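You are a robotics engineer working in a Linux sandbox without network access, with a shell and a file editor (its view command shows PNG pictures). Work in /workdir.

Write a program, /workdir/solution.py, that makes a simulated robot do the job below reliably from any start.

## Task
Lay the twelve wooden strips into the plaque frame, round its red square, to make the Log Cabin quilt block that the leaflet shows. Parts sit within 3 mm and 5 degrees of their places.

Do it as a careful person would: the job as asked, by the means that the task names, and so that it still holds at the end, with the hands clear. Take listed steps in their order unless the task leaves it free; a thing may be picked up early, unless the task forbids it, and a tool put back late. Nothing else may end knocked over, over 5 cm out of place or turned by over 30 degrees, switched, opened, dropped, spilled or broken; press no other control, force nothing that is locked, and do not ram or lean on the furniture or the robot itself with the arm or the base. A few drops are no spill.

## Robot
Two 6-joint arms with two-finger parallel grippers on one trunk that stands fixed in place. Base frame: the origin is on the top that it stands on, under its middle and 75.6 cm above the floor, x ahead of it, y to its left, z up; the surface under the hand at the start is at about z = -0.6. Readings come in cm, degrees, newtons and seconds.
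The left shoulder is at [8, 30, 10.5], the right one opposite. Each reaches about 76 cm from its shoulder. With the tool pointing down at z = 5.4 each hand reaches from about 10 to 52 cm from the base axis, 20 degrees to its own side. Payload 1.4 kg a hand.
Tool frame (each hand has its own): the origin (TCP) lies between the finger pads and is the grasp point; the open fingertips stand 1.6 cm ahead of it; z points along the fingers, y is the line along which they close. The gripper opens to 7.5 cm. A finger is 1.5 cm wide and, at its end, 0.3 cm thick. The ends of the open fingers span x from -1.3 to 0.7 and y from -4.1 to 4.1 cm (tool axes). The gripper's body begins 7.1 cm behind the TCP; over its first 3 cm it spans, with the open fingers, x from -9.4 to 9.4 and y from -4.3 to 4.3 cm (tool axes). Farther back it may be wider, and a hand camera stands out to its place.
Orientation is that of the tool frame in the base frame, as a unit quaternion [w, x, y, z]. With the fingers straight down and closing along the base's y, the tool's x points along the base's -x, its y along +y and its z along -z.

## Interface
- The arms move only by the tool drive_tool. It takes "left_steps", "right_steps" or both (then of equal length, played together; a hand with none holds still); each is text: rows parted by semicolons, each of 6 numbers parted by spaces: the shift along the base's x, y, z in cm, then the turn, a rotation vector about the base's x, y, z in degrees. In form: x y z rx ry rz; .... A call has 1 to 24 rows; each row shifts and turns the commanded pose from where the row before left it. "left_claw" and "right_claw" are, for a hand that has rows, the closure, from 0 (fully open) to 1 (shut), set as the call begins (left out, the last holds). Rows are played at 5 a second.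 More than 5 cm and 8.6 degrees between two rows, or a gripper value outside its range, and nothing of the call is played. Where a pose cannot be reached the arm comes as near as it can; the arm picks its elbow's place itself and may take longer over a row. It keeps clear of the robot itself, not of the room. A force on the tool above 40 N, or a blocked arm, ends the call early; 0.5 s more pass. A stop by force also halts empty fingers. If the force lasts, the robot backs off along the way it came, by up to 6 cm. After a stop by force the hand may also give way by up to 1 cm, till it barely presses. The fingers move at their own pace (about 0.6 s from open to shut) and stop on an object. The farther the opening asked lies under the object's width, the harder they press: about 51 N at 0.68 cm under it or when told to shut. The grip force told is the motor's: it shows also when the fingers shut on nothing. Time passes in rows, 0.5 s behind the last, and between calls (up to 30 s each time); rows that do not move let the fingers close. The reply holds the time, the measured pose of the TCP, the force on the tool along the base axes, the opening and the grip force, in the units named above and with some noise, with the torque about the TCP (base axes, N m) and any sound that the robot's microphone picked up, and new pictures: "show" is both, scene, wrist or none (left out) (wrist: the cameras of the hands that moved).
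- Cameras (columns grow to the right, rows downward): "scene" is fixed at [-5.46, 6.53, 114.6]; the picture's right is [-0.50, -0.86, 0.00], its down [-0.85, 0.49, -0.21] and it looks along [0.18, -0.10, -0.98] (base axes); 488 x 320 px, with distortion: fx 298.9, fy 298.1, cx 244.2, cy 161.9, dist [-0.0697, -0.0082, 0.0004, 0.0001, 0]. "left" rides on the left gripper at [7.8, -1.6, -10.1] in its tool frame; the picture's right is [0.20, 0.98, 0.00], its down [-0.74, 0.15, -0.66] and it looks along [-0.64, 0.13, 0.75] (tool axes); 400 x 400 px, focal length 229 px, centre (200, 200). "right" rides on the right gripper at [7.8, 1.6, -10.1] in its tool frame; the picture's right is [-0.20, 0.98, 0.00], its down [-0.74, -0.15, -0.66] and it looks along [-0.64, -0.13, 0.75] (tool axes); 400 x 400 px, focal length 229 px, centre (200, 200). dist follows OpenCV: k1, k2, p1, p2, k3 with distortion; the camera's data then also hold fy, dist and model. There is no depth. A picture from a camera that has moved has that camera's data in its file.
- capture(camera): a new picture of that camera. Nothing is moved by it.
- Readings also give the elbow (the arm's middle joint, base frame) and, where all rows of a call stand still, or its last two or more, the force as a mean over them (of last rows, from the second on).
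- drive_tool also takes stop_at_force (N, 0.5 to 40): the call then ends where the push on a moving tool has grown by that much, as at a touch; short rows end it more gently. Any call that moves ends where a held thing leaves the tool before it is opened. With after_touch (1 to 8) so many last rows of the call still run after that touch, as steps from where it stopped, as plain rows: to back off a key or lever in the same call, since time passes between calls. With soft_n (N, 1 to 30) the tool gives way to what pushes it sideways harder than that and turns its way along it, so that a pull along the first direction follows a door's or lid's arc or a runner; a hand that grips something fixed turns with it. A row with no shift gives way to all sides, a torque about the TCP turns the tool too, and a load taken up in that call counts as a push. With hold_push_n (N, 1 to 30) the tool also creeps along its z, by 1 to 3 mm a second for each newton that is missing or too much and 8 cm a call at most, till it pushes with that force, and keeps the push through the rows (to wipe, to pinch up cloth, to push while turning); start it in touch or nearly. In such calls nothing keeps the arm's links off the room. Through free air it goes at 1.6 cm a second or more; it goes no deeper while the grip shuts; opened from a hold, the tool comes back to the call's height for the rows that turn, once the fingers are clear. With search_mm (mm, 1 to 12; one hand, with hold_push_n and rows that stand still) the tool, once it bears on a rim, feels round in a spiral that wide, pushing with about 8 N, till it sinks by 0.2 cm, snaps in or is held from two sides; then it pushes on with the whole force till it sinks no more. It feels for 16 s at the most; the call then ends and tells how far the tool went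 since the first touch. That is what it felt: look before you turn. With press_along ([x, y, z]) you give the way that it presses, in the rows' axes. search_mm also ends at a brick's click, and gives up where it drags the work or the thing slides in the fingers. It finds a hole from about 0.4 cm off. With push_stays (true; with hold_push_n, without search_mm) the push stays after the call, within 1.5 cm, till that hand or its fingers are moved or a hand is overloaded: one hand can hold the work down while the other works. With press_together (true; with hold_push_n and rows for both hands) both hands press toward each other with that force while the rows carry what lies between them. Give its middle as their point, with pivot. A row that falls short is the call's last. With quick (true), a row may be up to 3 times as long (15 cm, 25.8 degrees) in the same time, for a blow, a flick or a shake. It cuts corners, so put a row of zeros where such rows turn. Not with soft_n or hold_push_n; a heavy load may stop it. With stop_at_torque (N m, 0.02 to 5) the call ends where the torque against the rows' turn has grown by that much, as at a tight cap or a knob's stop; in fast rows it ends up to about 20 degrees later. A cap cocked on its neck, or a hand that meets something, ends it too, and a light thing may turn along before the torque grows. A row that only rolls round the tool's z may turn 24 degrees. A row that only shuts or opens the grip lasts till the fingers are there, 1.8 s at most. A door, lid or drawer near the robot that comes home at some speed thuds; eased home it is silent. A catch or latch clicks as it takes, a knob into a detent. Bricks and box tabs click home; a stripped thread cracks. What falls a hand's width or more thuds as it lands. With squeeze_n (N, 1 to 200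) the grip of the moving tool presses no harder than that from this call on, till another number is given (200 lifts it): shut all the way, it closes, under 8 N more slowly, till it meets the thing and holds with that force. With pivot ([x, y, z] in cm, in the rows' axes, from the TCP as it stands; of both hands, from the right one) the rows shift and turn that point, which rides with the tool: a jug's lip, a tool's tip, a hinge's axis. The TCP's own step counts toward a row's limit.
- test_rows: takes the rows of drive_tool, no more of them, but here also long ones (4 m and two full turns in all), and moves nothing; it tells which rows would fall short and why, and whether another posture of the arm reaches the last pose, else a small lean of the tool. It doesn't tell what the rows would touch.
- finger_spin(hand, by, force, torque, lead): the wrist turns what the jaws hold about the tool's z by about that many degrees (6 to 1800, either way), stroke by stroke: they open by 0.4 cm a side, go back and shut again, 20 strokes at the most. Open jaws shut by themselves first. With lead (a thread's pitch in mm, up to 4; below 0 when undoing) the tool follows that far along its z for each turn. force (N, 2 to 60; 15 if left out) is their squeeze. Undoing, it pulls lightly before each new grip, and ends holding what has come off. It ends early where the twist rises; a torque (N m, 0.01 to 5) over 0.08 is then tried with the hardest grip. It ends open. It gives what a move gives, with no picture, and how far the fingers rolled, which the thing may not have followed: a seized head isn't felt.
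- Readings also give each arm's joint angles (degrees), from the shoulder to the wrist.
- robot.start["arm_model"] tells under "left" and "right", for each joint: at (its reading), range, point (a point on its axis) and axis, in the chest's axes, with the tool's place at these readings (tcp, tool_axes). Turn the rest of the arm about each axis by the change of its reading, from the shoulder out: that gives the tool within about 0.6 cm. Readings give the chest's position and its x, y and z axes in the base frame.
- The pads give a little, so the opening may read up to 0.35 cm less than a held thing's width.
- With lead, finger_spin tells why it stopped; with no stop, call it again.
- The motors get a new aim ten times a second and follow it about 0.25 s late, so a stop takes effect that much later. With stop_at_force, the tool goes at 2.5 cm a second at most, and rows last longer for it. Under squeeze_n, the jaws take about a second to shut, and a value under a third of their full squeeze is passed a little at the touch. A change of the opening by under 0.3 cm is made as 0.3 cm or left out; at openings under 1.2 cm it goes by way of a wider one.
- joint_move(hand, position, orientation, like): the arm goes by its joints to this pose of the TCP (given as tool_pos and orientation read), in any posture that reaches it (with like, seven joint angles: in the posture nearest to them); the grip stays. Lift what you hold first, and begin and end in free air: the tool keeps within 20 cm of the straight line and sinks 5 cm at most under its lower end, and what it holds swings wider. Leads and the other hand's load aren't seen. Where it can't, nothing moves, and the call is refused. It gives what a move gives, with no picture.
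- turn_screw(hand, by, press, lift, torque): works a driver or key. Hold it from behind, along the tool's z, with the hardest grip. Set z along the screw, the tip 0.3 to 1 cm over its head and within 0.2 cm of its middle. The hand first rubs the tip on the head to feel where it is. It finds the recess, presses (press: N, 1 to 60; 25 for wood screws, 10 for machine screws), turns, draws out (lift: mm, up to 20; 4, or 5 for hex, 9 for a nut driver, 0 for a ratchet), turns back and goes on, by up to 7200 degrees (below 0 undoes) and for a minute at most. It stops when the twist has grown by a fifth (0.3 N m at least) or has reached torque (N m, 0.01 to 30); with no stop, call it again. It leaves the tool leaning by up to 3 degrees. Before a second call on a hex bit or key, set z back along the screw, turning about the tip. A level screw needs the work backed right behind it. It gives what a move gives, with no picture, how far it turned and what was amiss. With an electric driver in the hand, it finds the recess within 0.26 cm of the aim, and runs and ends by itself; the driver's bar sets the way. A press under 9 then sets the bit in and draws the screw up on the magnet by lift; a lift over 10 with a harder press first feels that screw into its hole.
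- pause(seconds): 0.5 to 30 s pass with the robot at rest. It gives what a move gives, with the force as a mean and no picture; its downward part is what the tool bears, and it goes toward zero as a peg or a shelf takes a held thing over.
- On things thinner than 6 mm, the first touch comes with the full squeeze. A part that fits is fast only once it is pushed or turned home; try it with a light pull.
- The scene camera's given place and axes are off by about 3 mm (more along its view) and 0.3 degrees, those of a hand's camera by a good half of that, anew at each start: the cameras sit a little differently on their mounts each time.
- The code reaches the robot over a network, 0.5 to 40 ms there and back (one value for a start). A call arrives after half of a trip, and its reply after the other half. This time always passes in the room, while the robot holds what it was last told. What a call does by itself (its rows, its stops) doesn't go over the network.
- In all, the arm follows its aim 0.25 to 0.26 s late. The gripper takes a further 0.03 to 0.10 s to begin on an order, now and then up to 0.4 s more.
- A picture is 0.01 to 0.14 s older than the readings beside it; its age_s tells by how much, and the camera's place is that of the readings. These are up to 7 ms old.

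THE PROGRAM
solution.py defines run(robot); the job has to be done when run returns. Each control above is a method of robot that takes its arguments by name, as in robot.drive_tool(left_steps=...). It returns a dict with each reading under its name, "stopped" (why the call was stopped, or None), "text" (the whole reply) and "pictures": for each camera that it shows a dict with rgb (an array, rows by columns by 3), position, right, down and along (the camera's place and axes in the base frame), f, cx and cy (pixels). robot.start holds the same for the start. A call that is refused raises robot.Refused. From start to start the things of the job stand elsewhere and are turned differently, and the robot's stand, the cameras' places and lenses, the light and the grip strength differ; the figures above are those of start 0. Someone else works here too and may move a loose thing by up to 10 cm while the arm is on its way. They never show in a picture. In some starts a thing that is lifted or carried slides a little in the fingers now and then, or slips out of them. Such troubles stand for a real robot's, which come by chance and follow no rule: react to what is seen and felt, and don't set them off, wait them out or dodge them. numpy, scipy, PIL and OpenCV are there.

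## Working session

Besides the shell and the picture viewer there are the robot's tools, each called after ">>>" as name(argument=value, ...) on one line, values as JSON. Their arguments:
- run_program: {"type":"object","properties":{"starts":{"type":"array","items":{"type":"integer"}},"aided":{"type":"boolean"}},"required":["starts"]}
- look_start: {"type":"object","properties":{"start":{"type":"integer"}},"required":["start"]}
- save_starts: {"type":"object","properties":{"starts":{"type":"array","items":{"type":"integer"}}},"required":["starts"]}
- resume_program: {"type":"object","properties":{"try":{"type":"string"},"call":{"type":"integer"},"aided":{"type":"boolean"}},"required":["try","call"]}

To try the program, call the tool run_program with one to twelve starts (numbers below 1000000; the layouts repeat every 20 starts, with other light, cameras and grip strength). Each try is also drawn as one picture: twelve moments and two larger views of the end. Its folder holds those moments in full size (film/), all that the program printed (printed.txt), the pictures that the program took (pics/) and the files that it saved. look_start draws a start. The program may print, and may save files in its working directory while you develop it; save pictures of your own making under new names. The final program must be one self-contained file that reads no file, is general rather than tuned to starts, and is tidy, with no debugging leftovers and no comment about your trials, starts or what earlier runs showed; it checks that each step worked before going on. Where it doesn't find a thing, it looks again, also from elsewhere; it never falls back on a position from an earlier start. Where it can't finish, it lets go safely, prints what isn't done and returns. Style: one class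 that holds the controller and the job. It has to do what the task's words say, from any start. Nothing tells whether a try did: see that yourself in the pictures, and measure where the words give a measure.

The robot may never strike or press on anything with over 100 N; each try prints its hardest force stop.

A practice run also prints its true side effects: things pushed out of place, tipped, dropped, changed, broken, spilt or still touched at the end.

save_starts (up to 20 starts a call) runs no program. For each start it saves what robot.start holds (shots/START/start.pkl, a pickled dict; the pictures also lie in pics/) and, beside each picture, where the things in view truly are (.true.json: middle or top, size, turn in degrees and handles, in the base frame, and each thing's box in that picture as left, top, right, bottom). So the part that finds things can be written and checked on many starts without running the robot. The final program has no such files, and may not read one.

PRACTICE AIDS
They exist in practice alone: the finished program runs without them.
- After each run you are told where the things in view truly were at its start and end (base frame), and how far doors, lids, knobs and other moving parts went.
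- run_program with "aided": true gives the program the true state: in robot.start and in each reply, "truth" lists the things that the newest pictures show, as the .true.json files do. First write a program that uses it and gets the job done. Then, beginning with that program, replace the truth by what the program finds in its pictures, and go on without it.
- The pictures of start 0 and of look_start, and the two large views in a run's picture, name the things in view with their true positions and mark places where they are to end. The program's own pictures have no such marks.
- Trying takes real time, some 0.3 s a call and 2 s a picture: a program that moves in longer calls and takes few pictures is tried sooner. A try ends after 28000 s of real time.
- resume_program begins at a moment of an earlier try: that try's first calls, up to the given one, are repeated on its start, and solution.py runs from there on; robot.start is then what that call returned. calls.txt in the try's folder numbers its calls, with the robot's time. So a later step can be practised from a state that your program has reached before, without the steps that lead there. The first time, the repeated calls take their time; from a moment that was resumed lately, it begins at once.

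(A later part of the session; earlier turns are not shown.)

```bash
cd /workdir && sed -n 1,480p solution.py
```

```text
"""Lays twelve strips round the red square of a plaque frame (Log Cabin block).

Units are cm and degrees; poses are 4 x 4 matrices in the base frame. A strip's
own x runs along it, y across it and z through its thickness.
"""
from itertools import islice, product
from types import SimpleNamespace

import cv2
import numpy as np
from numpy.linalg import inv, norm
from scipy.ndimage import maximum_filter1d
from scipy.spatial.transform import Rotation

HANDS = ("right", "left")
OTHER = {"right": "left", "left": "right"}
MIRROR = {"right": 1, "left": -1}

# The kit.
PITCH, WIDTH, THICK = 2.45, 2.4, 1.7
FRAME_OUTER, FRAME_INNER = 10.4, 8.625
FLOOR, RIM, TOP = 1.6, 2.4, 3.3
BOARD = 0.8
TABLE = -0.6
BEVEL = 0.03

# The leaflet's block in laying order: name, length in cells, middle in cells
# (x away from the reader, y to the left) and the side that faces the rim.
BLOCK = [
    ("short cream", 1, (0, -1), (0, -1)),
    ("long cream", 2, (-1, -0.5), (-1, 0)),
    ("short teal", 2, (-0.5, 1), (0, 1)),
    ("long teal", 3, (1, 0), (1, 0)),
    ("short yellow", 3, (0, -2), (0, -1)),
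    ("long yellow", 4, (-2, -0.5), (-1, 0)),
    ("short blue", 4, (-0.5, 2), (0, 1)),
    ("long blue", 5, (2, 0), (1, 0)),
    ("short orange", 5, (0, -3), (0, -1)),
    ("long orange", 6, (-3, -0.5), (-1, 0)),
    ("short purple", 6, (-0.5, 3), (0, 1)),
    ("long purple", 7, (3, 0), (1, 0)),
]

# The gripper. A finger's outline is given as tool x, distance behind its pad, tool z.
FULL_GAP, TIP = 7.5, 1.6
FINGER = np.array([(-2.76, 0.05, -0.99), (-0.58, 0.0, 1.51), (0.69, 0.025, 1.574),
                   (0.6, 0.244, 1.656), (0.612, 0.741, -1.204), (0.614, 1.609, -3.279)])
FINGER_ROOT = np.array([(0.6, 2.9, -5.6), (0.6, 2.9, -7.0), (-7.0, 0.0, -7.0), (-7.0, 0.0, -5.0)])
PALM = np.array([(0.0, -12.0, -5.7), (0.0, 12.0, -5.7), (-3.0, 12.0, -10.0), (-3.0, -12.0, -10.0)])
PLAY = [0.12, 0.12, 0.15, 0.2, 0.2, 0.3]  # how far a calibrated tool strays from its readings
BITE, DEEPEST_BITE = 0.6, 1.05  # how far the fingertips reach down a strip's sides
PITCHES = (0, 10, 20, 30, 40, -10, -20)  # how it may tip along a strip that it takes
CRUISE = 8.2  # the tool's height over the table on its way

# What the gripper keeps clear of, as boxes (middle, half sizes) with a rounded margin: the
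# mast's foot, collar and pole, an arm's clamp and its shoulder. Balls stand for the gripper's body.
TRUNK = np.array([(0, 0, 0, 0, 0, 0, 6.8), (0, 0, 0, 0, 0, 8, 3.7), (0, 0, 0, 0, 0, 40, 1.2),
                  (4.8, 30, 0, 3, 9.6, 5, 1.7), (6, 30, 10, 0, 0, 0, 7)])
BODY = np.array([(8, 1, -9.8, 1.7), (8, -1, -9.8, 1.7), (-6, 0, -9, 4.2), (-1, 0, -11, 4.2)])

# Points of the table to look at for the frame, and rings round an arm's base to look along for
# the strips (radius, roll of the tool, bearings). They are the right arm's; the left one mirrors them.
FRAME_SIGHTS = [(30, -16), (22, -18), (36, -10), (36, -26), (26, -4), (22, -34)]
RINGS = [(42, 0, (-44, -26, -8, 10, 27, 44)), (30, 0, (80, 58, 36, 14, -8, -30, -52, -74, -96)),
         (19, 0, (-110, -80, -50, -20, 10, 45, 80)), (15, -80, (125, 100, 65, 30, -10, -50, -90, -122))]

# How well two sightings of a strip have to fit, at first and when it isn't found so.
SURE, LIKELY = 0.72, 0.64

# The cells of the map of bare places, one a centimetre; it ends well before the leaflet.
GRID = np.stack(np.meshgrid(np.arange(4.0, 37), np.arange(-56.0, 57), indexing="ij"), axis=2)

# Hue, its tolerance, least and most saturation, in a light that makes the gripper this grey.
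GREY = np.array([1.11, 1.02, 0.87], np.float32)
COLOURS = {
    "red": (0, 11, 0.3, 2), "orange": (26, 11, 0.52, 2), "yellow": (54, 16, 0.43, 2),
    "teal": (165, 26, 0.19, 2), "blue": (222, 15, 0.19, 2), "purple": (297, 32, 0.14, 2),
    "cream": (45, 14, -1, 0.42), "table": (39, 10, 0.12, 0.42), "board": (125, 75, -1, 0.2),
}
WASHED_OUT = {"yellow": 0.2, "orange": 0.33}  # the least saturation under glare, which also raises the hue

DOWN = np.diag([-1.0, 1.0, -1.0, 1.0])
CORNERS = np.array(list(product((-1.0, 1.0), repeat=3)))


def shift(x=0.0, y=0.0, z=0.0):
    pose = np.eye(4)
    pose[:3, 3] = x, y, z
    return pose


def turn(axis, degrees):
    i, j = {"x": (1, 2), "y": (2, 0), "z": (0, 1)}[axis]
    cos, sin = np.cos(np.radians(degrees)), np.sin(np.radians(degrees))
    pose = np.eye(4)
    pose[i, i], pose[i, j], pose[j, i], pose[j, j] = cos, -sin, sin, cos
    return pose


def stepped(pose, step):
    """The pose after a shift and a turn about its origin, both in base axes."""
    out = pose.copy()
    out[:3, 3] += step[:3]
    out[:3, :3] = cv2.Rodrigues(np.radians(step[3:]))[0] @ pose[:3, :3]
    return out


def step_between(start, end):
    spin = Rotation.from_matrix(end[:3, :3] @ start[:3, :3].T).as_rotvec(degrees=True)
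    return np.r_[end[:3, 3] - start[:3, 3], spin]


def distance(first, second):
    """How far two poses are apart, six degrees counting as a centimetre."""
    return norm(step_between(first, second) / (1, 1, 1, 6, 6, 6))


def apply(pose, points):
    return np.asarray(points) @ pose[:3, :3].T + pose[:3, 3]


def wrap(degrees, period=360):
    return (degrees + period / 2) % period - period / 2


def heading(vector):
    return np.degrees(np.arctan2(vector[1], vector[0]))


def slopes(function, at):
    """The Jacobian of a function."""
    value = function(at)
    return np.array([(function(at + 0.01 * unit) - value) / 0.01 for unit in np.eye(len(at))]).T


def spread(deviations, pose=np.eye(4)):
    """The covariance of a step whose six deviations are given in a pose's axes."""
    axes = np.kron(np.eye(2), pose[:3, :3])
    return axes @ np.diag(np.square(deviations)) @ axes.T


def raised(pose, height):
    return shift(z=height) @ pose


def box_distance(points, pose, half):
    """How far points lie outside a box; below zero inside it."""
    beyond = abs(apply(inv(pose), points)) - half
    return norm(np.maximum(beyond, 0), axis=-1) + np.minimum(beyond.max(axis=-1), 0)


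def box_edges(half):
    corners = CORNERS * (np.asarray(half) - BEVEL)
    return np.array([corners[[i, i + bit]] for bit in (4, 2, 1) for i in range(8) if not i & bit])


def square_edges(half, height):
    corners = np.array([(1, 1, 1), (-1, 1, 1), (-1, -1, 1), (1, -1, 1)]) * (half, half, height)
    return np.stack([corners, np.roll(corners, 1, axis=0)], axis=1)


def sample(image, pixels):
    grid = pixels.astype(np.float32).reshape(len(pixels), -1, 2)
    values = cv2.remap(image, grid, None, cv2.INTER_LINEAR, borderMode=cv2.BORDER_REPLICATE)
    return values.reshape(pixels.shape[:-1] + image.shape[2:])


def ramp(value, zero, one):
    return np.clip((value - zero) / (one - zero), 0, 1)


class LogCabin:
    def __init__(self, robot):
        self.robot = robot
        self.reading = robot.start
        self.arms = {hand: self.make_arm(hand) for hand in HANDS}
        self.draws = np.random.default_rng(0).normal(size=(600, 6)) * np.linspace(0, 1.3, 600)[:, None]
        # The frame's x, y, z and heading, then each arm's joint offsets and base shift.
        self.belief = np.zeros(22)
        self.belief[2] = TABLE
        self.doubt = self.first_doubt()
        self.frame = None
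        self.main = "right"  # the hand that lays the strips; the other one brings what it can't reach
        self.ground = np.zeros(GRID.shape[:2] + (3,))
        self.strips = [self.make_strip(*entry) for entry in BLOCK]

    # ---------------------------------------------------------------- arms

    def make_arm(self, hand):
        """Link geometry of an arm, with the links as complex numbers in its plane."""
        model = self.reading["arm_model"][hand]
        used = [i for i, axis in enumerate(model["axis"]) if norm(axis) > 0.5]
        at, axes = np.array(model["at"])[used], np.array(model["axis"])[used]
        chest = np.array(self.reading["chest position"])
        points = np.array(model["point"])[used] + chest
        ahead = np.cross(axes[1], (0, 0, 1))
        wrist = points[4] + axes[4] * ((points[5] - points[4]) @ axes[4])
        flat = np.array([(p - points[0]) @ ahead + 1j * p[2] for p in (*points[1:4], wrist)])
        camera = self.camera_pose(self.reading["pictures"][hand])
        return SimpleNamespace(
            limits=np.array(model["range"])[used], base=points[0, :2],
            signs=np.sign([axes[0, 2], axes[4] @ ahead, axes[5, 2]]), shoulder=flat[0],
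            links=np.diff(flat) * np.exp(1j * np.radians(np.cumsum(at[1:4]))),
            wrist=np.array(model["tool_axes"]) @ (wrist - model["tcp"] - chest),
            mount=inv(self.read_pose(hand)) @ camera, mount_error=np.zeros(3), resting=False, refused=[])

    def forward(self, hand, joints):
        arm = self.arms[hand]
        swing, lean, roll = arm.signs * (joints[0], joints[4] - 90, joints[5])
        pitches = np.cumsum(joints[1:4])
        wrist = arm.shoulder + arm.links @ np.exp(-1j * np.radians(pitches))
        return (shift(*arm.base) @ turn("z", swing) @ shift(wrist.real, 0, wrist.imag)
                @ turn("y", pitches[2] - 180) @ turn("x", lean) @ turn("z", roll)
                @ DOWN @ shift(*-arm.wrist))

    def inverse(self, hand, pose):
        """Joint angles for a tool pose; beyond reach the arm comes out straight."""
        arm = self.arms[hand]
        wrist = apply(pose, arm.wrist) - (*arm.base, 0)
        swing = heading(wrist)
        rest = turn("z", -swing) @ pose @ DOWN
        pitch = heading((rest[2, 2], rest[0, 2])) + 180
        lean = -np.degrees(np.arcsin(np.clip(rest[1, 2], -1, 1)))
        roll = heading((rest[1, 1], rest[1, 0]))
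        span = (norm(wrist[:2]) + 1j * wrist[2] - arm.shoulder
                - arm.links[2] * np.exp(-1j * np.radians(pitch)))
        upper, fore = abs(arm.links[:2])
        cos = (upper ** 2 + abs(span) ** 2 - fore ** 2) / (2 * upper * abs(span))
        elbow = upper * np.exp(1j * (np.angle(span) + np.arccos(np.clip(cos, -1, 1))))
        first, second = np.angle(arm.links[:2] / (elbow, span - elbow), deg=True)
        second = first + wrap(second - first - 90) + 90
        swing, lean, roll = arm.signs * (swing, lean, roll)
        return np.array([swing, first, second - first, wrap(pitch - second), lean + 90, roll])

    def errors(self, hand, belief=None):
        """An arm's estimated joint offsets and the shift of its base."""
        own = (self.belief if belief is None else belief)[4 + 9 * HANDS.index(hand):]
        return own[:6], shift(*own[6:9])

    def to_true(self, hand, pose, belief=None):
        offsets, moved = self.errors(hand, belief)
        return moved @ self.forward(hand, self.inverse(hand, pose) + offsets)

    def joints_for(self, hand, pose):
        """The joint readings at which the tool truly has this pose."""
        offsets, moved = self.errors(hand)
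        return self.inverse(hand, inv(moved) @ pose) - offsets

    def reaches(self, hand, pose, margin=4.0):
        read = self.joints_for(hand, pose)
        both = np.array([read, read + self.errors(hand)[0]])
        low, high = self.arms[hand].limits.T
        return bool((both > low + margin).all() and (both < high - margin).all()
                    and both[:, 2].min() > 24 + margin)

    def eased(self, hand, pose):
        """The pose itself, or with the fingers tipped away from the arm as far as its joints ask for."""
        axis = np.cross(pose[:3, 3] - (*self.arms[hand].base, 0), (0, 0, 1))
        tipped = (stepped(pose, np.r_[0, 0, 0, degrees * axis / norm(axis)]) for degrees in range(30))
        return next((other for other in tipped if self.reaches(hand, other, 2.5)), pose)

    def read_pose(self, hand):
        pose = shift(*self.reading[hand + "_tool_pos"])
        pose[:3, :3] = Rotation.from_quat(np.roll(self.reading[hand + "_orientation"], -1)).as_matrix()
        return pose

    def tool(self, hand):
        return self.to_true(hand, self.read_pose(hand))

    def gap(self, hand):
        return self.reading[hand + "_finger_gap"]

    def rows_through(self, hand, poses, pace=None):
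        """Rows from where the tool is through true poses, at pace cm a row."""
        rows, last = [], self.read_pose(hand)
        for pose in poses:
            aim = self.forward(hand, self.joints_for(hand, self.eased(hand, pose)))
            step = step_between(last, aim)
            count = int(max(norm(step[:3]) / pace, norm(step[3:]) / 8)) + 1 if pace else 1
            rows += [step / count] * count
            last = aim
        return rows

    @staticmethod
    def text_of(rows):
        return "; ".join(" ".join(f"{value:.3f}" for value in row) for row in rows)

    def play(self, hand, rows, gap=None, **options):
        """Plays rows, with the fingers set to gap; tells whether all of them ran."""
        if gap is not None:
            options[hand + "_claw"] = float(np.clip(1 - gap / FULL_GAP, 0, 1))
        for first in range(0, len(rows), 24):
            options[hand + "_steps"] = self.text_of(rows[first:first + 24])
            self.reading = self.robot.drive_tool(**options)
            if self.reading["stopped"] or any(words in self.reading["text"] for words in ("out of reach", "leant on")):
                return False
        return True

    def move(self, hand, poses, pace=3.0, **options):
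        return self.play(hand, self.rows_through(hand, poses, pace) + [np.zeros(6)], **options)

    def set_gap(self, hand, gap, **options):
        return self.play(hand, [np.zeros(6)] * 3, gap, **options)

    def arc(self, hand, start, end):
        """Poses along which the joints turn evenly and the height changes evenly."""
        first, last = self.inverse(hand, start), self.inverse(hand, end)
        count = int(abs(last - first).max() / 12) + 1
        poses = []
        for part in np.arange(1, count + 1) / count:
            pose = self.forward(hand, first + part * (last - first))
            pose[2, 3] = start[2, 3] + part * (end[2, 3] - start[2, 3])
            poses.append(pose)
        return poses

    def outlook(self, hand, point, roll=0.0):
        """A high pose to look at a point from; it leans back from the far side, where the leaflet stands."""
        base = self.arms[hand].base
        way = np.array(point[:2]) - base
        tilt = np.clip(2 * (max(norm(way), point[0]) - 33), 0, 30)
        radius = np.clip(norm(way) - 12 * np.tan(np.radians(tilt)), 14, 44)
        radius = min(radius, (41 - base[0]) * norm(way) / max(way[0], 1))
        return (shift(*base) @ turn("z", heading(way)) @ shift(radius, 0, 12)
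                @ turn("y", -tilt) @ turn("z", roll * MIRROR[hand]) @ DOWN)

    def rest_pose(self, hand):
        return self.outlook(hand, self.arms[hand].base + (19, -12 * MIRROR[hand]))

    def room(self, hand, pose, gap=WIDTH):
        """How far the gripper, with what it holds, keeps from the trunk."""
        points = np.vstack(self.fingers(np.vstack([FINGER, FINGER_ROOT]), gap))
        for strip in self.strips_in(hand):
            points = np.vstack([points, apply(strip.pose, np.linspace((-1, 0, 0), (1, 0, 0), 7) * strip.half)])
        balls = np.vstack([np.insert(points, 3, 0, axis=1), BODY])
        middles = apply(self.forward(hand, self.joints_for(hand, pose)), balls[:, :3])
        middles[:, 1] = abs(middles[:, 1])
        beyond = np.maximum(abs(middles[:, None] - TRUNK[:, :3]) - TRUNK[:, 3:6], 0)
        return (norm(beyond, axis=2) - TRUNK[:, 6] - balls[:, 3:]).min()

    def route(self, hand, goal):
        """Poses that lead up, across clear of the trunk, and down to a goal."""
        start, end = (self.eased(hand, raised(pose, max(0, self.belief[2] + CRUISE - pose[2, 3])))
                      for pose in (self.tool(hand), goal))
        rest = self.rest_pose(hand)
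        rest[2, 3] = end[2, 3]
        ways = [self.arc(hand, start, end), self.arc(hand, start, rest) + self.arc(hand, rest, end)]
        rooms = [min(2.0, *(self.room(hand, pose, FULL_GAP) for pose in way)) for way in ways]
        return [start, *ways[int(rooms[1] > rooms[0] + 0.3)], goal]

    def travel(self, hand, goal, **options):
        """Takes a hand to a pose, with the other one out of the way."""
        self.rest(OTHER[hand])
        self.arms[hand].resting = False
        return self.move(hand, self.route(hand, goal), **options)

    def allowed(self, hand, goal):
        """Asks the robot whether a hand can get to a pose, and a little lower."""
        refused = self.arms[hand].refused
        if any(distance(pose, goal) < 2 for pose in refused):
            return False
        self.rest(OTHER[hand])
        route = self.route(hand, goal)
        rows = self.rows_through(hand, route[::1 + len(route) // 23] + [raised(goal, -0.5)])
        reply = self.robot.test_rows(**{hand + "_steps": self.text_of(rows)})
        if hand + " hand would fall short" in reply:
            refused.append(goal)
            return False
        return True

    def rest(self, hand):
        if not self.arms[hand].resting:
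            self.arms[hand].resting = self.move(hand, self.route(hand, self.rest_pose(hand)), gap=0)

    def settle(self, hand, goal, within, **options):
        """Moves to a pose nearby, and again while the soft joints leave the tool off it."""
        for _ in range(5):
            miss = step_between(self.tool(hand), goal)
            if abs(miss[:3]).max() < within and norm(miss[3:]) < 5 * within:
                break
            if not self.move(hand, [goal], pace=0.8, **options):
                return False
        return True

    # ------------------------------------------------------------ pictures

    @staticmethod
    def camera_pose(picture):
        pose = shift(*picture["position"])
        axes = np.array([picture["right"], picture["down"], picture["along"]]).T
        pose[:3, :3] = Rotation.from_matrix(axes).as_matrix()
        return pose

    def look(self, hand):
        """Takes a picture; the grey of the gripper in it tells the light's colour cast."""
        picture = self.robot.capture(camera=hand)["pictures"][hand]
        rgb = np.asarray(picture["rgb"], np.float32)
        view = SimpleNamespace(
            hand=hand, gap=self.gap(hand), rgb=rgb, smooth=cv2.GaussianBlur(rgb, (0, 0), 0.8), tints={},
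            focal=picture["f"], centre=np.array([picture["cx"], picture["cy"]]) - 0.5,
            read=self.camera_pose(picture) @ inv(self.arms[hand].mount),
            grain=float(np.median(norm(rgb[:160, 2:] - rgb[:160, :-2], axis=2))))
        view.light = np.log(view.smooth.mean(axis=2) + 10)
        view.sharp = np.hypot(*np.gradient(view.light))
        self.place_view(view)
        window = np.s_[150:380, 70:330]
        gripper = view.smooth[window][cv2.erode(view.hidden, np.ones((21, 21), np.uint8))[window] > 0]
        cast = (gripper.mean(axis=0) / gripper.mean() / GREY) ** ramp(view.smooth.max(axis=2, keepdims=True), 280, 200)
        view.hsv = cv2.cvtColor(view.smooth / cast + 4, cv2.COLOR_RGB2HSV)
        return view

    def place_view(self, view):
        """Sets a view's true camera pose and masks the gripper out of it."""
        arm = self.arms[view.hand]
        view.tool = self.to_true(view.hand, view.read)
        view.camera = view.tool @ shift(*arm.mount_error) @ arm.mount
        hidden = np.zeros(view.rgb.shape[:2], np.uint8)
        for outline in (*self.fingers(np.vstack([FINGER, FINGER_ROOT]), view.gap), PALM):
            cv2.fillPoly(hidden, [self.project(view, apply(view.tool, outline)).round().astype(np.int32)], 1)
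        hidden[[0, -1]] = hidden[:, [0, -1]] = 1
        view.hidden = cv2.dilate(hidden, np.ones((7, 7), np.uint8))

    @staticmethod
    def fingers(outline, gap):
        return [(outline + (0, gap / 2, 0)) * (1, side, 1) for side in (-1, 1)]

    @staticmethod
    def project(view, points):
        local = (points - view.camera[:3, 3]) @ view.camera[:3, :3]
        return local[..., :2] / np.maximum(local[..., 2:], 0.5) * view.focal + view.centre

    @staticmethod
    def on_level(view, pixels, height):
        """The points at a height that pixels show."""
        rays = np.insert((pixels - view.centre) / view.focal, 2, 1.0, axis=-1) @ view.camera[:3, :3].T
        return view.camera[:3, 3] + rays * (height - view.camera[2, 3]) / np.minimum(rays[..., 2:], -0.05)

    def in_sight(self, view, points, boxes=()):
        seen = sample(view.hidden, self.project(view, points)) == 0
        seen &= (points - view.camera[:3, 3]) @ view.camera[:3, 2] > 1
        for pose, half in boxes:
            local = apply(inv(pose), np.vstack([points, view.camera[:3, 3]]))
            local, rays = local[:-1], local[-1] - local[:-1] + 1e-9
            inner = np.asarray(half) - BEVEL - 0.01
            cuts = np.array([(-inner - local) / rays, (inner - local) / rays])
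            seen &= np.maximum(cuts.min(axis=0).max(axis=1), 0) >= cuts.max(axis=0).min(axis=1)
        return seen

    def edge_points(self, view, pose, model, boxes):
        """Points on a model's visible edges, their normals in the picture and how a step moves them."""
        ends = apply(pose, model.edges)
        lengths = norm(np.diff(self.project(view, ends), axis=1)[:, 0], axis=1)
        counts = np.clip(lengths / model.spacing, 1, model.most).astype(int)
        edge = np.repeat(np.arange(len(ends)), counts)
        parts = np.concatenate([(np.arange(count) + 0.7) / (count + 0.4) for count in counts])
        runs = (ends[:, 1] - ends[:, 0])[edge]
        points = ends[edge, 0] + parts[:, None] * runs
        seen = self.in_sight(view, points, [(pose @ place, half) for place, half in model.boxes] + list(boxes))
        points, runs, edge = points[seen], runs[seen], edge[seen]
        pixels = self.project(view, points)
        moves = np.stack([self.project(view, points + 0.01 * unit) - pixels for unit in np.eye(3)], axis=2) / 0.01
        tangents = np.einsum("nij,nj->ni", moves, runs)
        tangents /= norm(tangents, axis=1, keepdims=True) + 1e-9
        normals = tangents[:, ::-1] * (-1, 1)
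        normals *= np.sign(np.sum(normals * (pixels - self.project(view, pose[:3, 3])), axis=1, keepdims=True))
        slide = np.einsum("nij,ni->nj", moves, normals)
        slope = np.hstack([slide, np.radians(np.cross(points - pose[:3, 3], slide))])
        corners = self.project(view, ends.reshape(-1, 3))
        outline = (normals @ corners.T).max(axis=1) < np.sum(normals * pixels, axis=1) + 2
        up = pose[:3, abs(pose[2, :3]).argmax()]
        on_top = ((ends[edge] - pose[:3, 3]) @ up * up[2] > 0).all(axis=1)
        marks = dict(pixels=pixels, normals=normals, tangents=tangents, slope=slope,
                     edge=edge, outline=outline, on_top=on_top)
        # The lower edge of a strip's side that is seen edge-on can't be told from its upper edge.
        apart = abs(np.sum((self.project(view, points + up * up[2] * THICK) - pixels) * normals, axis=1))
        upright = abs(runs @ up) > 1
        kept = on_top | upright | (apart > 4.5) | (model.colour is None)
        return SimpleNamespace(**{name: values[kept] for name, values in marks.items()})

    def edge_peaks(self, view, model, marks, reach):
        """For each edge point, the offsets and strengths of the picture's edges along its normal."""
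```

View /workdir/runs/022_start523/film.png

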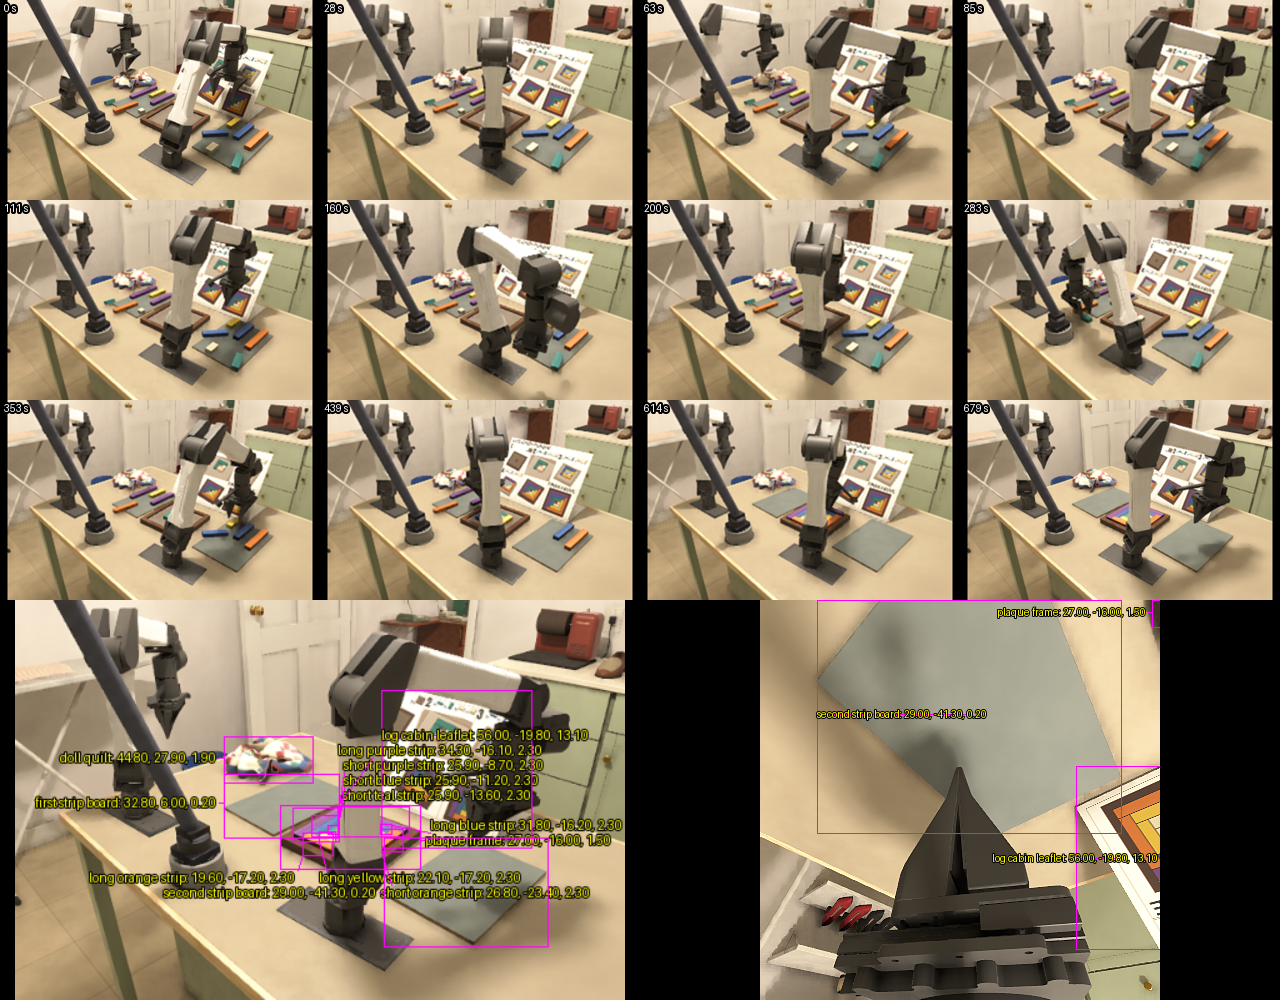

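View /workdir/runs/022_start515/film.png

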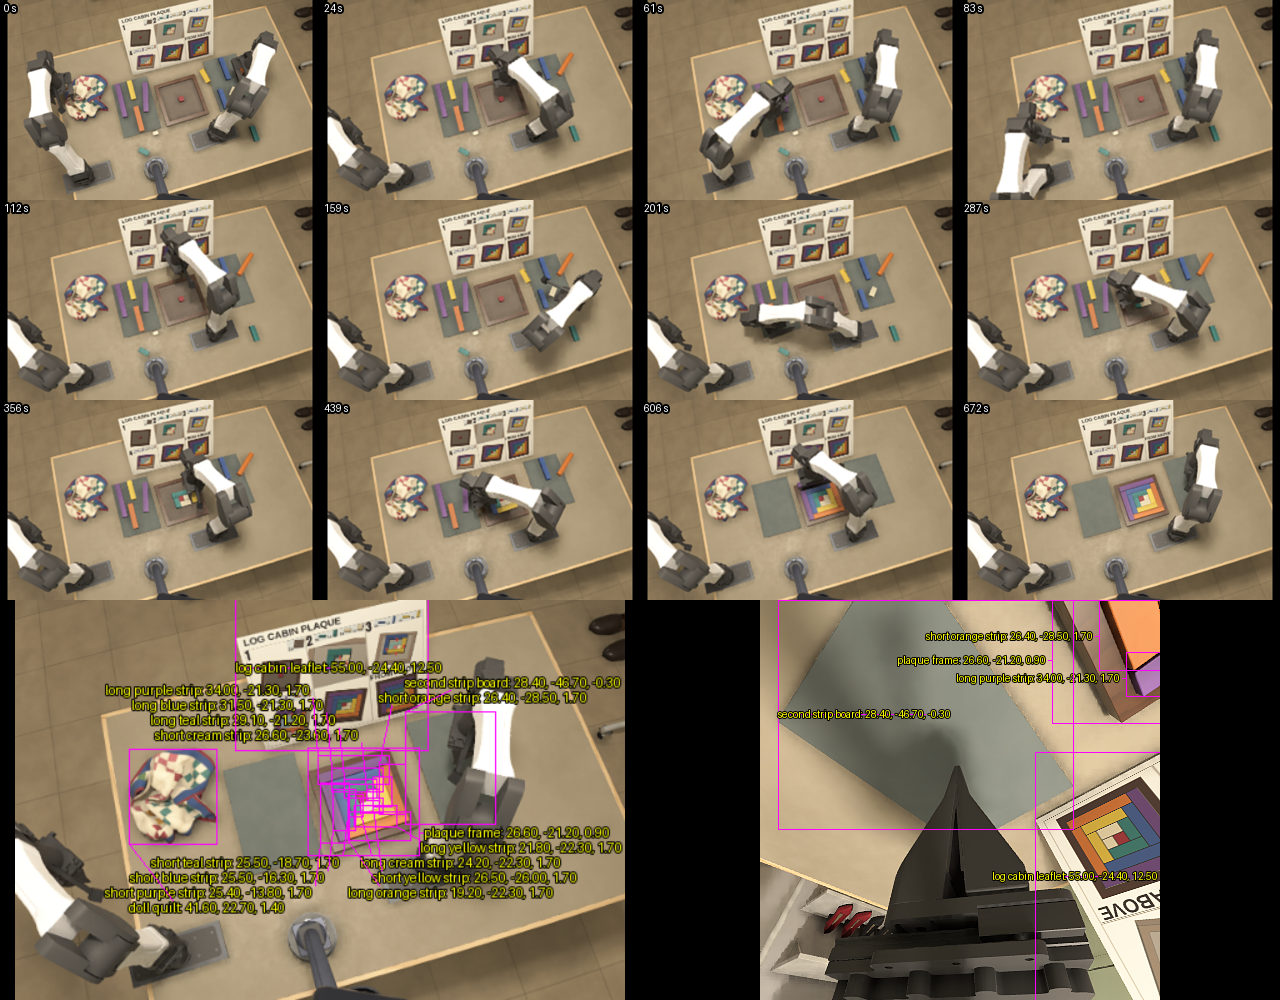

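```bash
cd /workdir; cp -r src src_022; cp solution.py solution_022.py; ls runs/022_start515 runs/022_start515/pics | tail -20; tail -12 runs/022_start515/calls.txt | cut -c1-250; sed -n 480,900p solution.py
```

```text
559_right.json
559_right.png
563_right.json
563_right.png
566_right.json
566_right.png
569_right.json
569_right.png
572_right.json
572_right.png
575_right.json
575_right.png
578_right.json
578_right.png
581_right.json
581_right.png
584_right.json
584_right.png
587_right.json
587_right.png
528 657.0 s drive_tool
529 657.0 s capture
530 657.1 s test_rows
531 661.2 s drive_tool
532 661.2 s capture
533 661.3 s test_rows
534 664.8 s drive_tool
535 664.8 s capture
536 664.9 s test_rows
537 669.0 s drive_tool
538 669.0 s capture
539 672.1 s drive_tool
        """For each edge point, the offsets and strengths of the picture's edges along its normal."""
        offsets = np.arange(-reach - 2, reach + 2.1, 0.5)
        line = marks.pixels[:, None] + marks.normals[:, None] * offsets[:, None]
        profile = sum(sample(view.rgb, line + aside * marks.tangents[:, None]) for aside in (-1.5, -0.5, 0.5, 1.5)) / 4
        rise = norm(profile[:, 3:] - profile[:, :-3], axis=2) + 1e-3
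        before, peak, after = rise[:, :-2], rise[:, 1:-1], rise[:, 2:]
        strength = (ramp(peak, 1 + 0.7 * view.grain, 7 + 2 * view.grain) * (peak > before) * (peak >= after)
                    * np.interp(peak / maximum_filter1d(peak, 11, axis=1), (0.1, 0.5, 1), (0, 0.8, 1)))
        summit = 0.25 * (before - after) / (before - 2 * peak + after - 1e-6)
        offsets = offsets[1:-4] + 0.75 + np.clip(summit, -0.3, 0.3)
        if model.colour:
            tint = np.pad(sample(self.tint(view, model.colour), line), ((0, 0), (2, 2)), "edge")
            shaded = np.pad(ramp(profile.max(axis=2), 90, 60), ((0, 0), (2, 2)), "edge")
            own = np.maximum(tint, shaded * np.where(marks.on_top, 0.3, 0.85)[:, None])
            inside = np.maximum(own[:, :-9], own[:, 2:-7])
            outside = np.where(marks.outline[:, None], 1 - model.contrast * tint[:, 9:],
                               0.6 + 0.4 * np.maximum(tint, shaded)[:, 7:-2])
            strength *= (0.2 + 0.8 * inside) * outside
        best = np.argsort(-strength, axis=1)[:, :2 + int(reach) // 6]
        return np.take_along_axis(offsets, best, axis=1), np.take_along_axis(strength, best, axis=1)

    def align(self, view, model, guess, doubt, boxes=(), start=None):
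        """Fits a model's edges to a picture, from a guessed pose with a covariance."""
        pose, search, weight = guess if start is None else start, doubt, inv(doubt)
        for limit in (40, 7, 3):
            marks = self.edge_points(view, pose, model, boxes)
            slope = marks.slope
            if len(slope) < 10:
                return None
            width = 2.2 * np.sqrt(np.percentile(np.sum(slope @ search * slope, axis=1), 90))
            search = search * min(1, limit / width) ** 2
            reach = int(np.clip(width, 3, limit))
            offsets, strength = self.edge_peaks(view, model, marks, reach)
            made = step_between(guess, pose)

            def match(steps, blur):
                misses = offsets - (steps @ slope.T)[..., None]
                likeness = strength * np.exp(-0.5 * np.square(misses / blur, dtype=np.float32))
                best = likeness.argmax(axis=2)[..., None]
                likeness = np.take_along_axis(likeness, best, axis=2)[..., 0]
                cost = 0.5 * np.sum((steps + made) @ weight * (steps + made), axis=1)
                return likeness, np.take_along_axis(misses, best, axis=2)[..., 0], likeness.sum(axis=1) - cost

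            steps = self.draws[::1 if reach > 7 else 10] @ np.linalg.cholesky(search).T
            steps = steps[np.argsort(-match(steps, max(1, reach / 8))[2])[:4 + reach // 2]]
            for blur in np.geomspace(max(1.2, reach / 7), 0.8, 10):
                likeness, misses, scores = match(steps, blur)
                pull = (likeness * misses) @ slope / blur ** 2 - (steps + made) @ weight
                firmness = (slope.T * likeness[:, None]) @ slope / blur ** 2
                steps = steps + np.linalg.solve(firmness + weight, pull[..., None])[..., 0]
            best = scores.argmax()
            pose = stepped(pose, steps[best])
        return SimpleNamespace(pose=pose, firmness=firmness[best], doubt=inv(firmness[best] + weight),
                               score=scores[best], share=likeness[best].mean(), count=len(slope),
                               likeness=likeness[best], marks=marks)

    @staticmethod
    def tint(view, colour):
        """How much each pixel has a colour, from 0 to 1."""
        if colour not in view.tints:
            hue, saturation, value = cv2.split(view.hsv)
            middle, width, low, high = COLOURS[colour]
            if colour in WASHED_OUT:
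                glare, clipped, pale = ramp(value, 190, 215), ramp(value, 235, 250), np.maximum(0, 0.58 - saturation)
                hue -= 30 * glare * pale
                hue -= np.clip(hue - middle, 0, 130 * clipped * pale)
                low = low + glare * (WASHED_OUT[colour] - low)
            fits = ramp(abs(wrap(hue - middle)), width + 3, width - 3)
            if colour == "cream":
                fits = np.maximum(fits, ramp(saturation, 0.24, 0.18) * ramp(value, 180, 215))
            view.tints[colour] = fits * ramp(saturation - low, -0.04, 0.04) * ramp(saturation - high, 0.04, -0.04)
        return view.tints[colour]

    @staticmethod
    def blobs(view, mask, least):
        """The outlines of a mask's patches, largest first."""
        mask = cv2.morphologyEx((mask & (view.hidden == 0)).astype(np.uint8), cv2.MORPH_OPEN, np.ones((3, 3), np.uint8))
        outlines = cv2.findContours(mask, cv2.RETR_EXTERNAL, cv2.CHAIN_APPROX_NONE)[0]
        return [outline[:, 0] for outline in sorted(outlines, key=cv2.contourArea, reverse=True)
                if cv2.contourArea(outline) >= least]

    # ------------------------------------------- calibration and the frame

    def first_doubt(self):
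        """The joints may be degrees off, but so that the fingertips are only millimetres off."""
        doubt = np.diag(np.square([30, 30, 0.4, 45] + 2 * ([3.0] * 6 + [0.25] * 3)))
        weight = inv(doubt)
        for hand, aside in product(HANDS, (-15, 15)):
            pose = self.outlook(hand, self.arms[hand].base + (26, aside))
            slope = slopes(lambda belief: self.to_true(hand, pose, belief)[:3, 3], self.belief)
            weight += slope.T @ slope / 0.8 ** 2
        return inv(weight)

    def fit_mount(self, view):
        """Measures how the camera sits on its mount, from the outline of the open fingers."""
        edges = np.vstack([np.stack([finger[:-1], finger[1:]], axis=1) for finger in self.fingers(FINGER, view.gap)])
        model = SimpleNamespace(edges=edges, boxes=[], colour=None, spacing=3, most=60)
        bare = SimpleNamespace(**{**vars(view), "hidden": 0 * view.hidden})
        fit = self.align(bare, model, view.tool, spread([0.15, 0.15, 0.3, 0.01, 0.01, 0.01], view.camera))
        if fit is None or fit.share < 0.7:
            return False
        self.arms[view.hand].mount_error -= (inv(view.tool) @ fit.pose)[:3, 3]
        self.place_view(view)
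        return True

    @staticmethod
    def frame_model():
        wall = (FRAME_OUTER - FRAME_INNER) / 2
        red = np.array([WIDTH / 2, WIDTH / 2, THICK / 2])
        edges = [square_edges(FRAME_OUTER, RIM), square_edges(FRAME_INNER, RIM),
                 square_edges(FRAME_INNER, FLOOR + BEVEL), box_edges(red) + (0, 0, FLOOR + THICK / 2)]
        boxes = [(turn("z", 90 * side) @ shift(FRAME_INNER + wall, 0, RIM / 2), (wall, FRAME_OUTER, RIM / 2))
                 for side in range(4)]
        boxes += [(shift(z=FLOOR / 2), (FRAME_OUTER, FRAME_OUTER, FLOOR / 2)), (shift(z=FLOOR + THICK / 2), red)]
        return SimpleNamespace(edges=np.vstack(edges), boxes=boxes, colour=None, spacing=6, most=60)

    def believed_frame(self, belief=None):
        belief = self.belief if belief is None else belief
        return shift(*belief[:3]) @ turn("z", belief[3])

    def over_frame(self, pose):
        return abs(apply(inv(self.frame), pose[:3, 3])[:2]).max() < FRAME_OUTER + 1

    def frame_slope(self, view):
        """How the frame's pose in a view changes with the belief."""
        def seen(belief):
            pose = view.tool @ inv(self.to_true(view.hand, view.read, belief)) @ self.believed_frame(belief)
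            return step_between(self.believed_frame(), pose)
        return slopes(seen, self.belief)

    def see_frame(self, view):
        """Measures the frame in a view, where it was or wherever its red square shows, and learns from that."""
        model = self.frame_model()
        model.boxes += [(strip.pose, strip.half) for strip in self.strips_in("laid")]
        boxes = [(self.pose_of(strip), strip.half) for strip in self.strips_in("loose", *HANDS)]
        loose = [0, 1, 3]
        self.doubt[loose, loose] += np.square([0.1, 0.1, 0.4])
        fit = None
        if self.frame is not None:
            slope = self.frame_slope(view)
            doubt = 2 * (slope @ self.doubt @ slope.T + spread(PLAY))
            fit = self.align(view, model, self.believed_frame(), doubt, boxes)
        if not self.frame_holds(view, fit, boxes):
            fit = self.search_frame(view, model, boxes)
            if fit is None:
                return None
            fit.pose = fit.pose @ turn("z", -90 * round((heading(fit.pose[:, 0]) - self.belief[3]) / 90))
            self.belief[loose] = *fit.pose[:2, 3], heading(fit.pose[:, 0])
            self.doubt[loose, loose] += np.square([10, 10, 30])
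        self.learn(view, fit)
        return fit

    def frame_holds(self, view, fit, boxes):
        """Tells whether a fit of the frame agrees with the edges, and with the colours of what lies in it."""
        def amiss(colour, place):
            points = apply(fit.pose @ place, CORNERS * (0.6, 0.6, 0) + (0, 0, THICK / 2))
            points = points[self.in_sight(view, points, boxes)]
            return len(points) > 0 and sample(self.tint(view, colour), self.project(view, points)).mean() < 0.4

        return (fit is not None and fit.count >= 60 and fit.share > 0.6 and not amiss("red", shift(z=FLOOR + THICK / 2))
                and sum(amiss(strip.colour, strip.pose) for strip in self.strips_in("laid")) < 3)

    def search_frame(self, view, model, boxes):
        fits, least = [], 150 - 6 * len(self.strips_in("laid"))  # laid strips hide some of its edges
        for outline in self.blobs(view, self.tint(view, "red") > 0.5, 120)[:4]:
            points = self.on_level(view, outline, self.belief[2] + TOP - 0.6)
            middle = (points.min(axis=0) + points.max(axis=0)) / 2
            if not 1.2 < norm(points - middle, axis=1).max() < 3.5:
                continue
            ray = (middle - view.camera[:3, 3]) / norm(middle - view.camera[:3, 3])
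            slope = self.frame_slope(view)[3:5]
            lean = np.sqrt(np.trace(slope @ self.doubt @ slope.T)) * 0.7 + 0.5
            doubt = spread([0.35, 0.35, 0.35, lean, lean, 7])
            doubt[:3, :3] += np.outer(ray, ray) * (0.3 * lean) ** 2
            for angle in range(-36, 45, 18):
                guess = shift(*middle[:2], self.belief[2]) @ turn("z", self.belief[3] + angle)
                fit = self.align(view, model, guess, doubt, boxes)
                if self.frame_holds(view, fit, boxes) and fit.count > least:
                    fits.append(fit)
        return max(fits, key=lambda fit: fit.score, default=None)

    def learn(self, view, fit):
        """Kalman update of the belief from the frame's pose in a view."""
        in_tool = inv(view.tool) @ fit.pose
        noise = inv(fit.firmness + 1e-4 * np.eye(6)) + spread(PLAY)
        before = self.belief
        for _ in range(2):
            slope = self.frame_slope(view)
            gain = self.doubt @ slope.T @ inv(slope @ self.doubt @ slope.T + noise)
            miss = step_between(self.believed_frame(), view.tool @ in_tool)
            self.belief = before + gain @ (miss + slope @ (self.belief - before))
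            self.place_view(view)
        self.doubt = self.doubt - gain @ slope @ self.doubt
        self.doubt = (self.doubt + self.doubt.T) / 2
        self.frame = view.tool @ in_tool

    def find_frame(self):
        """Looks for the frame, first where it was."""
        sights = [(hand, (x, y * MIRROR[hand])) for x, y in FRAME_SIGHTS for hand in HANDS]
        if self.frame is not None:
            sights.sort(key=lambda sight: norm(sight[1] - self.belief[:2]))
            sights.insert(0, (self.main, self.belief[:2]))
        for (hand, point), roll in product(sights, (-25, 25)):
            self.travel(hand, self.outlook(hand, point, roll), gap=0)
            if self.see_frame(self.look(hand)):
                return True
        return False

    def choose_main(self):
        """Leaves the laying to the other hand if the frame is clearly on its side."""
        if self.belief[1] * MIRROR[self.main] > 2:
            self.main = OTHER[self.main]

    def calibrate(self):
        """Measures the cameras' mounts by the fingers, and the joints' offsets by the frame."""
        for hand in HANDS:
            for aside in (0, -12, 12, -24):
                self.travel(hand, self.outlook(hand, self.arms[hand].base + (18, aside)), gap=FULL_GAP)
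                if self.fit_mount(self.look(hand)):
                    break
        if not self.find_frame():
            return False
        self.choose_main()
        main, helper = self.main, OTHER[self.main]
        for hand, x, y, roll in ((main, -6, -1, 0), (main, 3, -6, 70), (main, -3, 3, -70), (main, 6, 4, -20),
                                 (helper, 0, -12, 25), (helper, -8, -18, -20)):
            self.travel(hand, self.outlook(hand, self.belief[:2] + (x, y * MIRROR[hand]), roll), gap=0)
            self.see_frame(self.look(hand))
        return True

    # ------------------------------------------------------ finding strips

    @staticmethod
    def make_strip(name, cells, middle, outward):
        """A strip's shape, its place in the frame (own y outward) and what is known of it.

        Its state is "lost", "loose" (pose in the base frame), the hand that has it
        (pose in the tool's frame) or "laid" (pose in the plaque's frame).
        """
        half = np.array([(cells - 1) * PITCH + WIDTH, WIDTH, THICK]) / 2
        colour = name.split()[1]
        place = shift(*PITCH * np.array(middle), FLOOR + THICK / 2) @ turn("z", heading(outward) - 90)
        twists = range(0, 360, 180 if cells > 1 else 90)
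        return SimpleNamespace(
            name=name, colour=colour, cells=cells, half=half, place=place, ring=np.dot(middle, outward),
            twins=[turn("z", twist) @ turn("x", roll) for twist in twists for roll in (0, 180)],
            rim_ends=[end for end in (-1, 1) if end * place[:3, 3] @ place[:3, 0] + half[0] > FRAME_INNER - 1],
            edges=box_edges(half), boxes=[(np.eye(4), half)], spacing=3, most=20,
            contrast={"cream": 0.0, "yellow": 0.3}.get(colour, 0.6),
            state="lost", pose=None, origin=None, clues=[], steps=0, checked=False)

    def pose_of(self, strip):
        if strip.state in HANDS:
            return self.tool(strip.state) @ strip.pose
        return self.frame @ strip.pose if strip.state == "laid" else strip.pose

    def lose(self, strip):
        """Notes that a strip is not where it was thought to be."""
        strip.pose, strip.state, strip.clues = self.pose_of(strip), "lost", []

    def strips_in(self, *states):
        return [strip for strip in self.strips if strip.state in states]

    def boxes(self, but=None):
        """The known strips and the parts of the frame."""
        strips = [strip for strip in self.strips if strip.state != "lost" and strip is not but]
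        return ([(self.pose_of(strip), strip.half) for strip in strips]
                + [(self.frame @ place, half) for place, half in self.frame_model().boxes])

    def patches(self, view, colour):
        """Outlines in a view that may be strips of a colour."""
        coloured = self.tint(view, colour) > 0.5
        if colour != "cream":
            return self.blobs(view, coloured, 80)
        # Cream has the table's hue: it shows as a brighter patch with a sharp outline.
        found = [(np.percentile(view.sharp[outline[:, 1], outline[:, 0]], 30), outline)
                 for level in np.arange(np.log(262), np.log(60), -0.05)
                 for outline in self.blobs(view, coloured & (view.light > level), 80) if len(outline) < 500]
        kept = []
        for sharpness, outline in sorted(found, key=lambda patch: -patch[0]):
            if sharpness > 0.008 and all(norm(outline.mean(axis=0) - other.mean(axis=0)) > 10 for other in kept):
                kept.append(outline)
        return kept

    def fit_strip(self, view, strip, guess, doubt, boxes=()):
        """Fits a strip near a guessed pose; merit tells, from 0 to 1, how well edges and colour agree."""
        fit = self.align(view, strip, guess, doubt, boxes)
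        if fit is None:
            return SimpleNamespace(strip=strip, pose=guess, merit=0.0, share=0.0, count=0, ends=0)
        body = apply(fit.pose, list(product(np.linspace(-1, 1, 9) * (strip.half[0] - 0.4), (-0.6, 0, 0.6), [0])))
        body = body + (0, 0, 0.7)
        body = body[self.in_sight(view, body, boxes)]
        fill = sample(self.tint(view, strip.colour), self.project(view, body)).mean() if len(body) else 0.0
        # Each of the four sides that is in sight has to show by its upper or its lower edge.
        sides, flat = {}, np.arange(3) != abs(fit.pose[2, :3]).argmax()
        for edge in np.flatnonzero(np.bincount(fit.marks.edge) >= 3):
            side = tuple(np.sign(strip.edges[edge].sum(axis=0)) * flat)
            if np.count_nonzero(side) == 1:
                sides[side] = max(sides.get(side, 0), fit.likeness[fit.marks.edge == edge].mean())
        weakest = min(sides.values(), default=0.0)
        lowest = apply(fit.pose, CORNERS * strip.half)[:, 2].min() - self.belief[2]
        fit.strip = strip
        fit.ends = sum(side[0] != 0 for side in sides)
        fit.merit = (fit.share * ramp(fill, 0.2, 0.8) * ramp(weakest, -0.6, 0.5)
                     * ramp(fit.count, -40, 35) * ramp(lowest, -3, -0.8))
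        return fit

    def levelled(self, view, fit, boxes=()):
        """The fit of a strip as lying level, unless it shows clearly better as it leans."""
        axes = fit.pose[:3, :3]
        up = abs(axes[2]).argmax()
        spin = np.cross(axes[:, up] * np.sign(axes[2, up]), (0, 0, 1))
        level = stepped(fit.pose, np.r_[0, 0, 0, np.degrees(np.arcsin(norm(spin))) * spin / (norm(spin) + 1e-9)])
        flat = self.fit_strip(view, fit.strip, level, spread([0.25, 0.25, 0.25, 0.5, 0.5, 2]), boxes)
        return flat if flat.merit > fit.merit - 0.06 else fit

    def in_pattern(self, view, fit):
        """Tells whether a fit off the frame is hemmed in by colours, as the strips in the leaflet's print are."""
        beside = fit.marks.pixels + 4 * fit.marks.normals
        tints = [sample(self.tint(view, colour), beside) for colour in ("red", "orange", "yellow", "teal", "blue")]
        coloured = sum(tints)[fit.marks.outline] > 0.5
        return not self.over_frame(fit.pose) and coloured.sum() > len(coloured) / 2

    def parts(self, view, outline, strip, centre):
        """The level poses in which a strip best fills a part of a patch that it shares with another."""
        patch = cv2.fillPoly(np.zeros(view.hidden.shape, np.float32), [outline], 1)
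        for other in self.strips_in("laid", "loose"):
            if other.colour == strip.colour:
                corners = self.project(view, apply(self.pose_of(other), CORNERS * other.half))
                patch *= cv2.fillPoly(np.ones_like(patch), [cv2.convexHull(corners.astype(np.int32))], 0.5)
        middles = centre[:3, 3] + list(product(np.arange(-9, 9, 0.4), np.arange(-9, 9, 0.4), [0]))
        middles = middles[np.argsort(-sample(patch, self.project(view, middles)))[:800]]
        inside = np.array(list(product(np.linspace(-1, 1, 9), (-1, 0, 1), [0])))
        around = inside[abs(inside).max(axis=1) == 1]
        best = []
        for angle in range(0, 180, 6):
            probes = [middles[:, None] + apply(turn("z", angle), points)
                      for points in (inside * (strip.half - 0.4), around * (strip.half + 0.8))]
            filled, hemmed = (sample(patch, self.project(view, points)).mean(axis=1) for points in probes)
            scores = filled - 0.5 * hemmed
            best.append((scores.max(), shift(*middles[scores.argmax()]) @ turn("z", angle)))
        peaks = maximum_filter1d([score for score, _ in best], 7, mode="wrap")
        return [pose for (score, pose), peak in zip(best, peaks) if score >= max(peak, 0.7)][:3]

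    def fit_anew(self, view, strip, level):
        """Fits a strip, flat or on its side, from a rough level pose."""
        ray = level[:3, 3] - view.camera[:3, 3]
        doubt = spread([0.5, 0.5, 0.2, 12, 2 + 12 / strip.cells, 4 + 10 / strip.cells], level)
        doubt[:3, :3] += np.outer(ray, ray) * (0.6 / ray[2]) ** 2
        taken = [(self.pose_of(other), other.half) for other in self.strips_in("laid", *HANDS)]
        flat, on_side = (self.fit_strip(view, strip, level @ turn("x", roll), doubt, taken) for roll in (0, 90))
        on_side.merit *= 1 if self.over_frame(level) else 0.9
        return max(flat, on_side, key=lambda fit: fit.merit)

    def sightings(self, view, strips):
        """Fits of these strips, wherever they lie in a view."""
        found = []
        for colour in sorted({strip.colour for strip in strips}):
            for outline, base in product(self.patches(view, colour), (BOARD / 2, FLOOR + 0.2, TOP)):
                points = self.on_level(view, outline, self.belief[2] + base + THICK)
                middle, sides, angle = cv2.minAreaRect(points[:, :2].astype(np.float32))
                angle += 90 * (sides[1] > sides[0])
                centre = shift(*middle, self.belief[2] + base + THICK / 2)
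                ray = centre[:3, 3] - view.camera[:3, 3]
                if min(sides) < 1 or norm(ray[:2]) > -1.3 * ray[2] or (base > BOARD and not self.over_frame(centre)):
                    continue
                fits = [self.fit_anew(view, strip, centre @ turn("z", angle + twist)) for strip in self.strips
                        if strip.colour == colour and min(sides) < 7 and -2.5 < max(sides) - 2 * strip.half[0] < 3.5
                        for twist in {1: (0, 45, 90, 135), 2: (-15, 15)}.get(strip.cells, (0,))]
                if [strip.state for strip in strips] == ["lost"] and all(fit.merit < 0.6 for fit in fits):
                    fits += [self.fit_anew(view, strips[0], level)
                             for level in self.parts(view, outline, strips[0], centre)]
                if fits:
                    best = max(fits, key=lambda fit: fit.merit)
                    if best.ends < 2 or self.in_pattern(view, best):
                        best.merit /= 2
                    found.append(best)
        return found

    def note(self, view, strips, least):
        """Collects sightings as clues; a strip is found where good ones from two places agree."""
        eye = view.camera[:3, 3]
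        for fit in self.sightings(view, strips):
            if fit.merit > 0.3 and min(norm(fit.pose[:2, 3] - arm.base) for arm in self.arms.values()) < 56:
                fit.strip.clues.append(SimpleNamespace(pose=fit.pose, spot=fit.pose[:2, 3], merit=fit.merit, eye=eye))
        for strip in strips:
            for clue in strip.clues:
                support = [other.merit for other in strip.clues
                           if norm(other.eye - clue.eye) > 3 and norm(other.spot - clue.spot) < 1.6]
                clue.weight = 0.52 * clue.merit + 0.48 * max(support, default=0)
            strip.clues.sort(key=lambda clue: -clue.weight)
            if strip.clues and strip.clues[0].weight > least:
                strip.state, strip.pose = "loose", strip.clues[0].pose

    def map_ground(self, view):
        """Counts for each cell how often it shows as bare table, as bare board or as neither."""
        cells = np.insert(GRID, 2, self.belief[2] + BOARD / 2, axis=2).reshape(-1, 3)
        seen = self.in_sight(view, cells, self.boxes()) & (norm(cells - view.camera[:3, 3], axis=1) < 36)
        pixels = self.project(view, cells)
        table, board = (sample(self.tint(view, colour) * (view.sharp < 0.025), pixels) for colour in ("table", "board"))
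        votes = self.ground.reshape(-1, 3)
        votes[seen] = 0.7 * votes[seen] + np.c_[table, board, 0.7 * (1 - table - board)][seen]

    def sights(self):
        """Hand, point and roll of the looks that cover the table."""
        return [(hand, self.arms[hand].base + radius * turn("z", bearing * MIRROR[hand])[:2, 0], roll)
                for hand in (OTHER[self.main], self.main) for radius, roll, bearings in RINGS for bearing in bearings]

    def nearer_hand(self, point):
        return min(HANDS, key=lambda hand: norm(point - self.arms[hand].base))

    def scan(self, strips, hand, point, roll, least=SURE):
        self.travel(hand, self.outlook(hand, point, roll), gap=0)
        view = self.look(hand)
        self.note(view, strips, least)
        self.map_ground(view)

    def follow_up(self, strip, checked):
        """Looks from other sides at the likeliest place of a lost strip that isn't checked yet."""
        spot = next((clue.spot for clue in strip.clues if all(norm(clue.spot - other) > 3 for other in checked)), None)
        if spot is not None:
```

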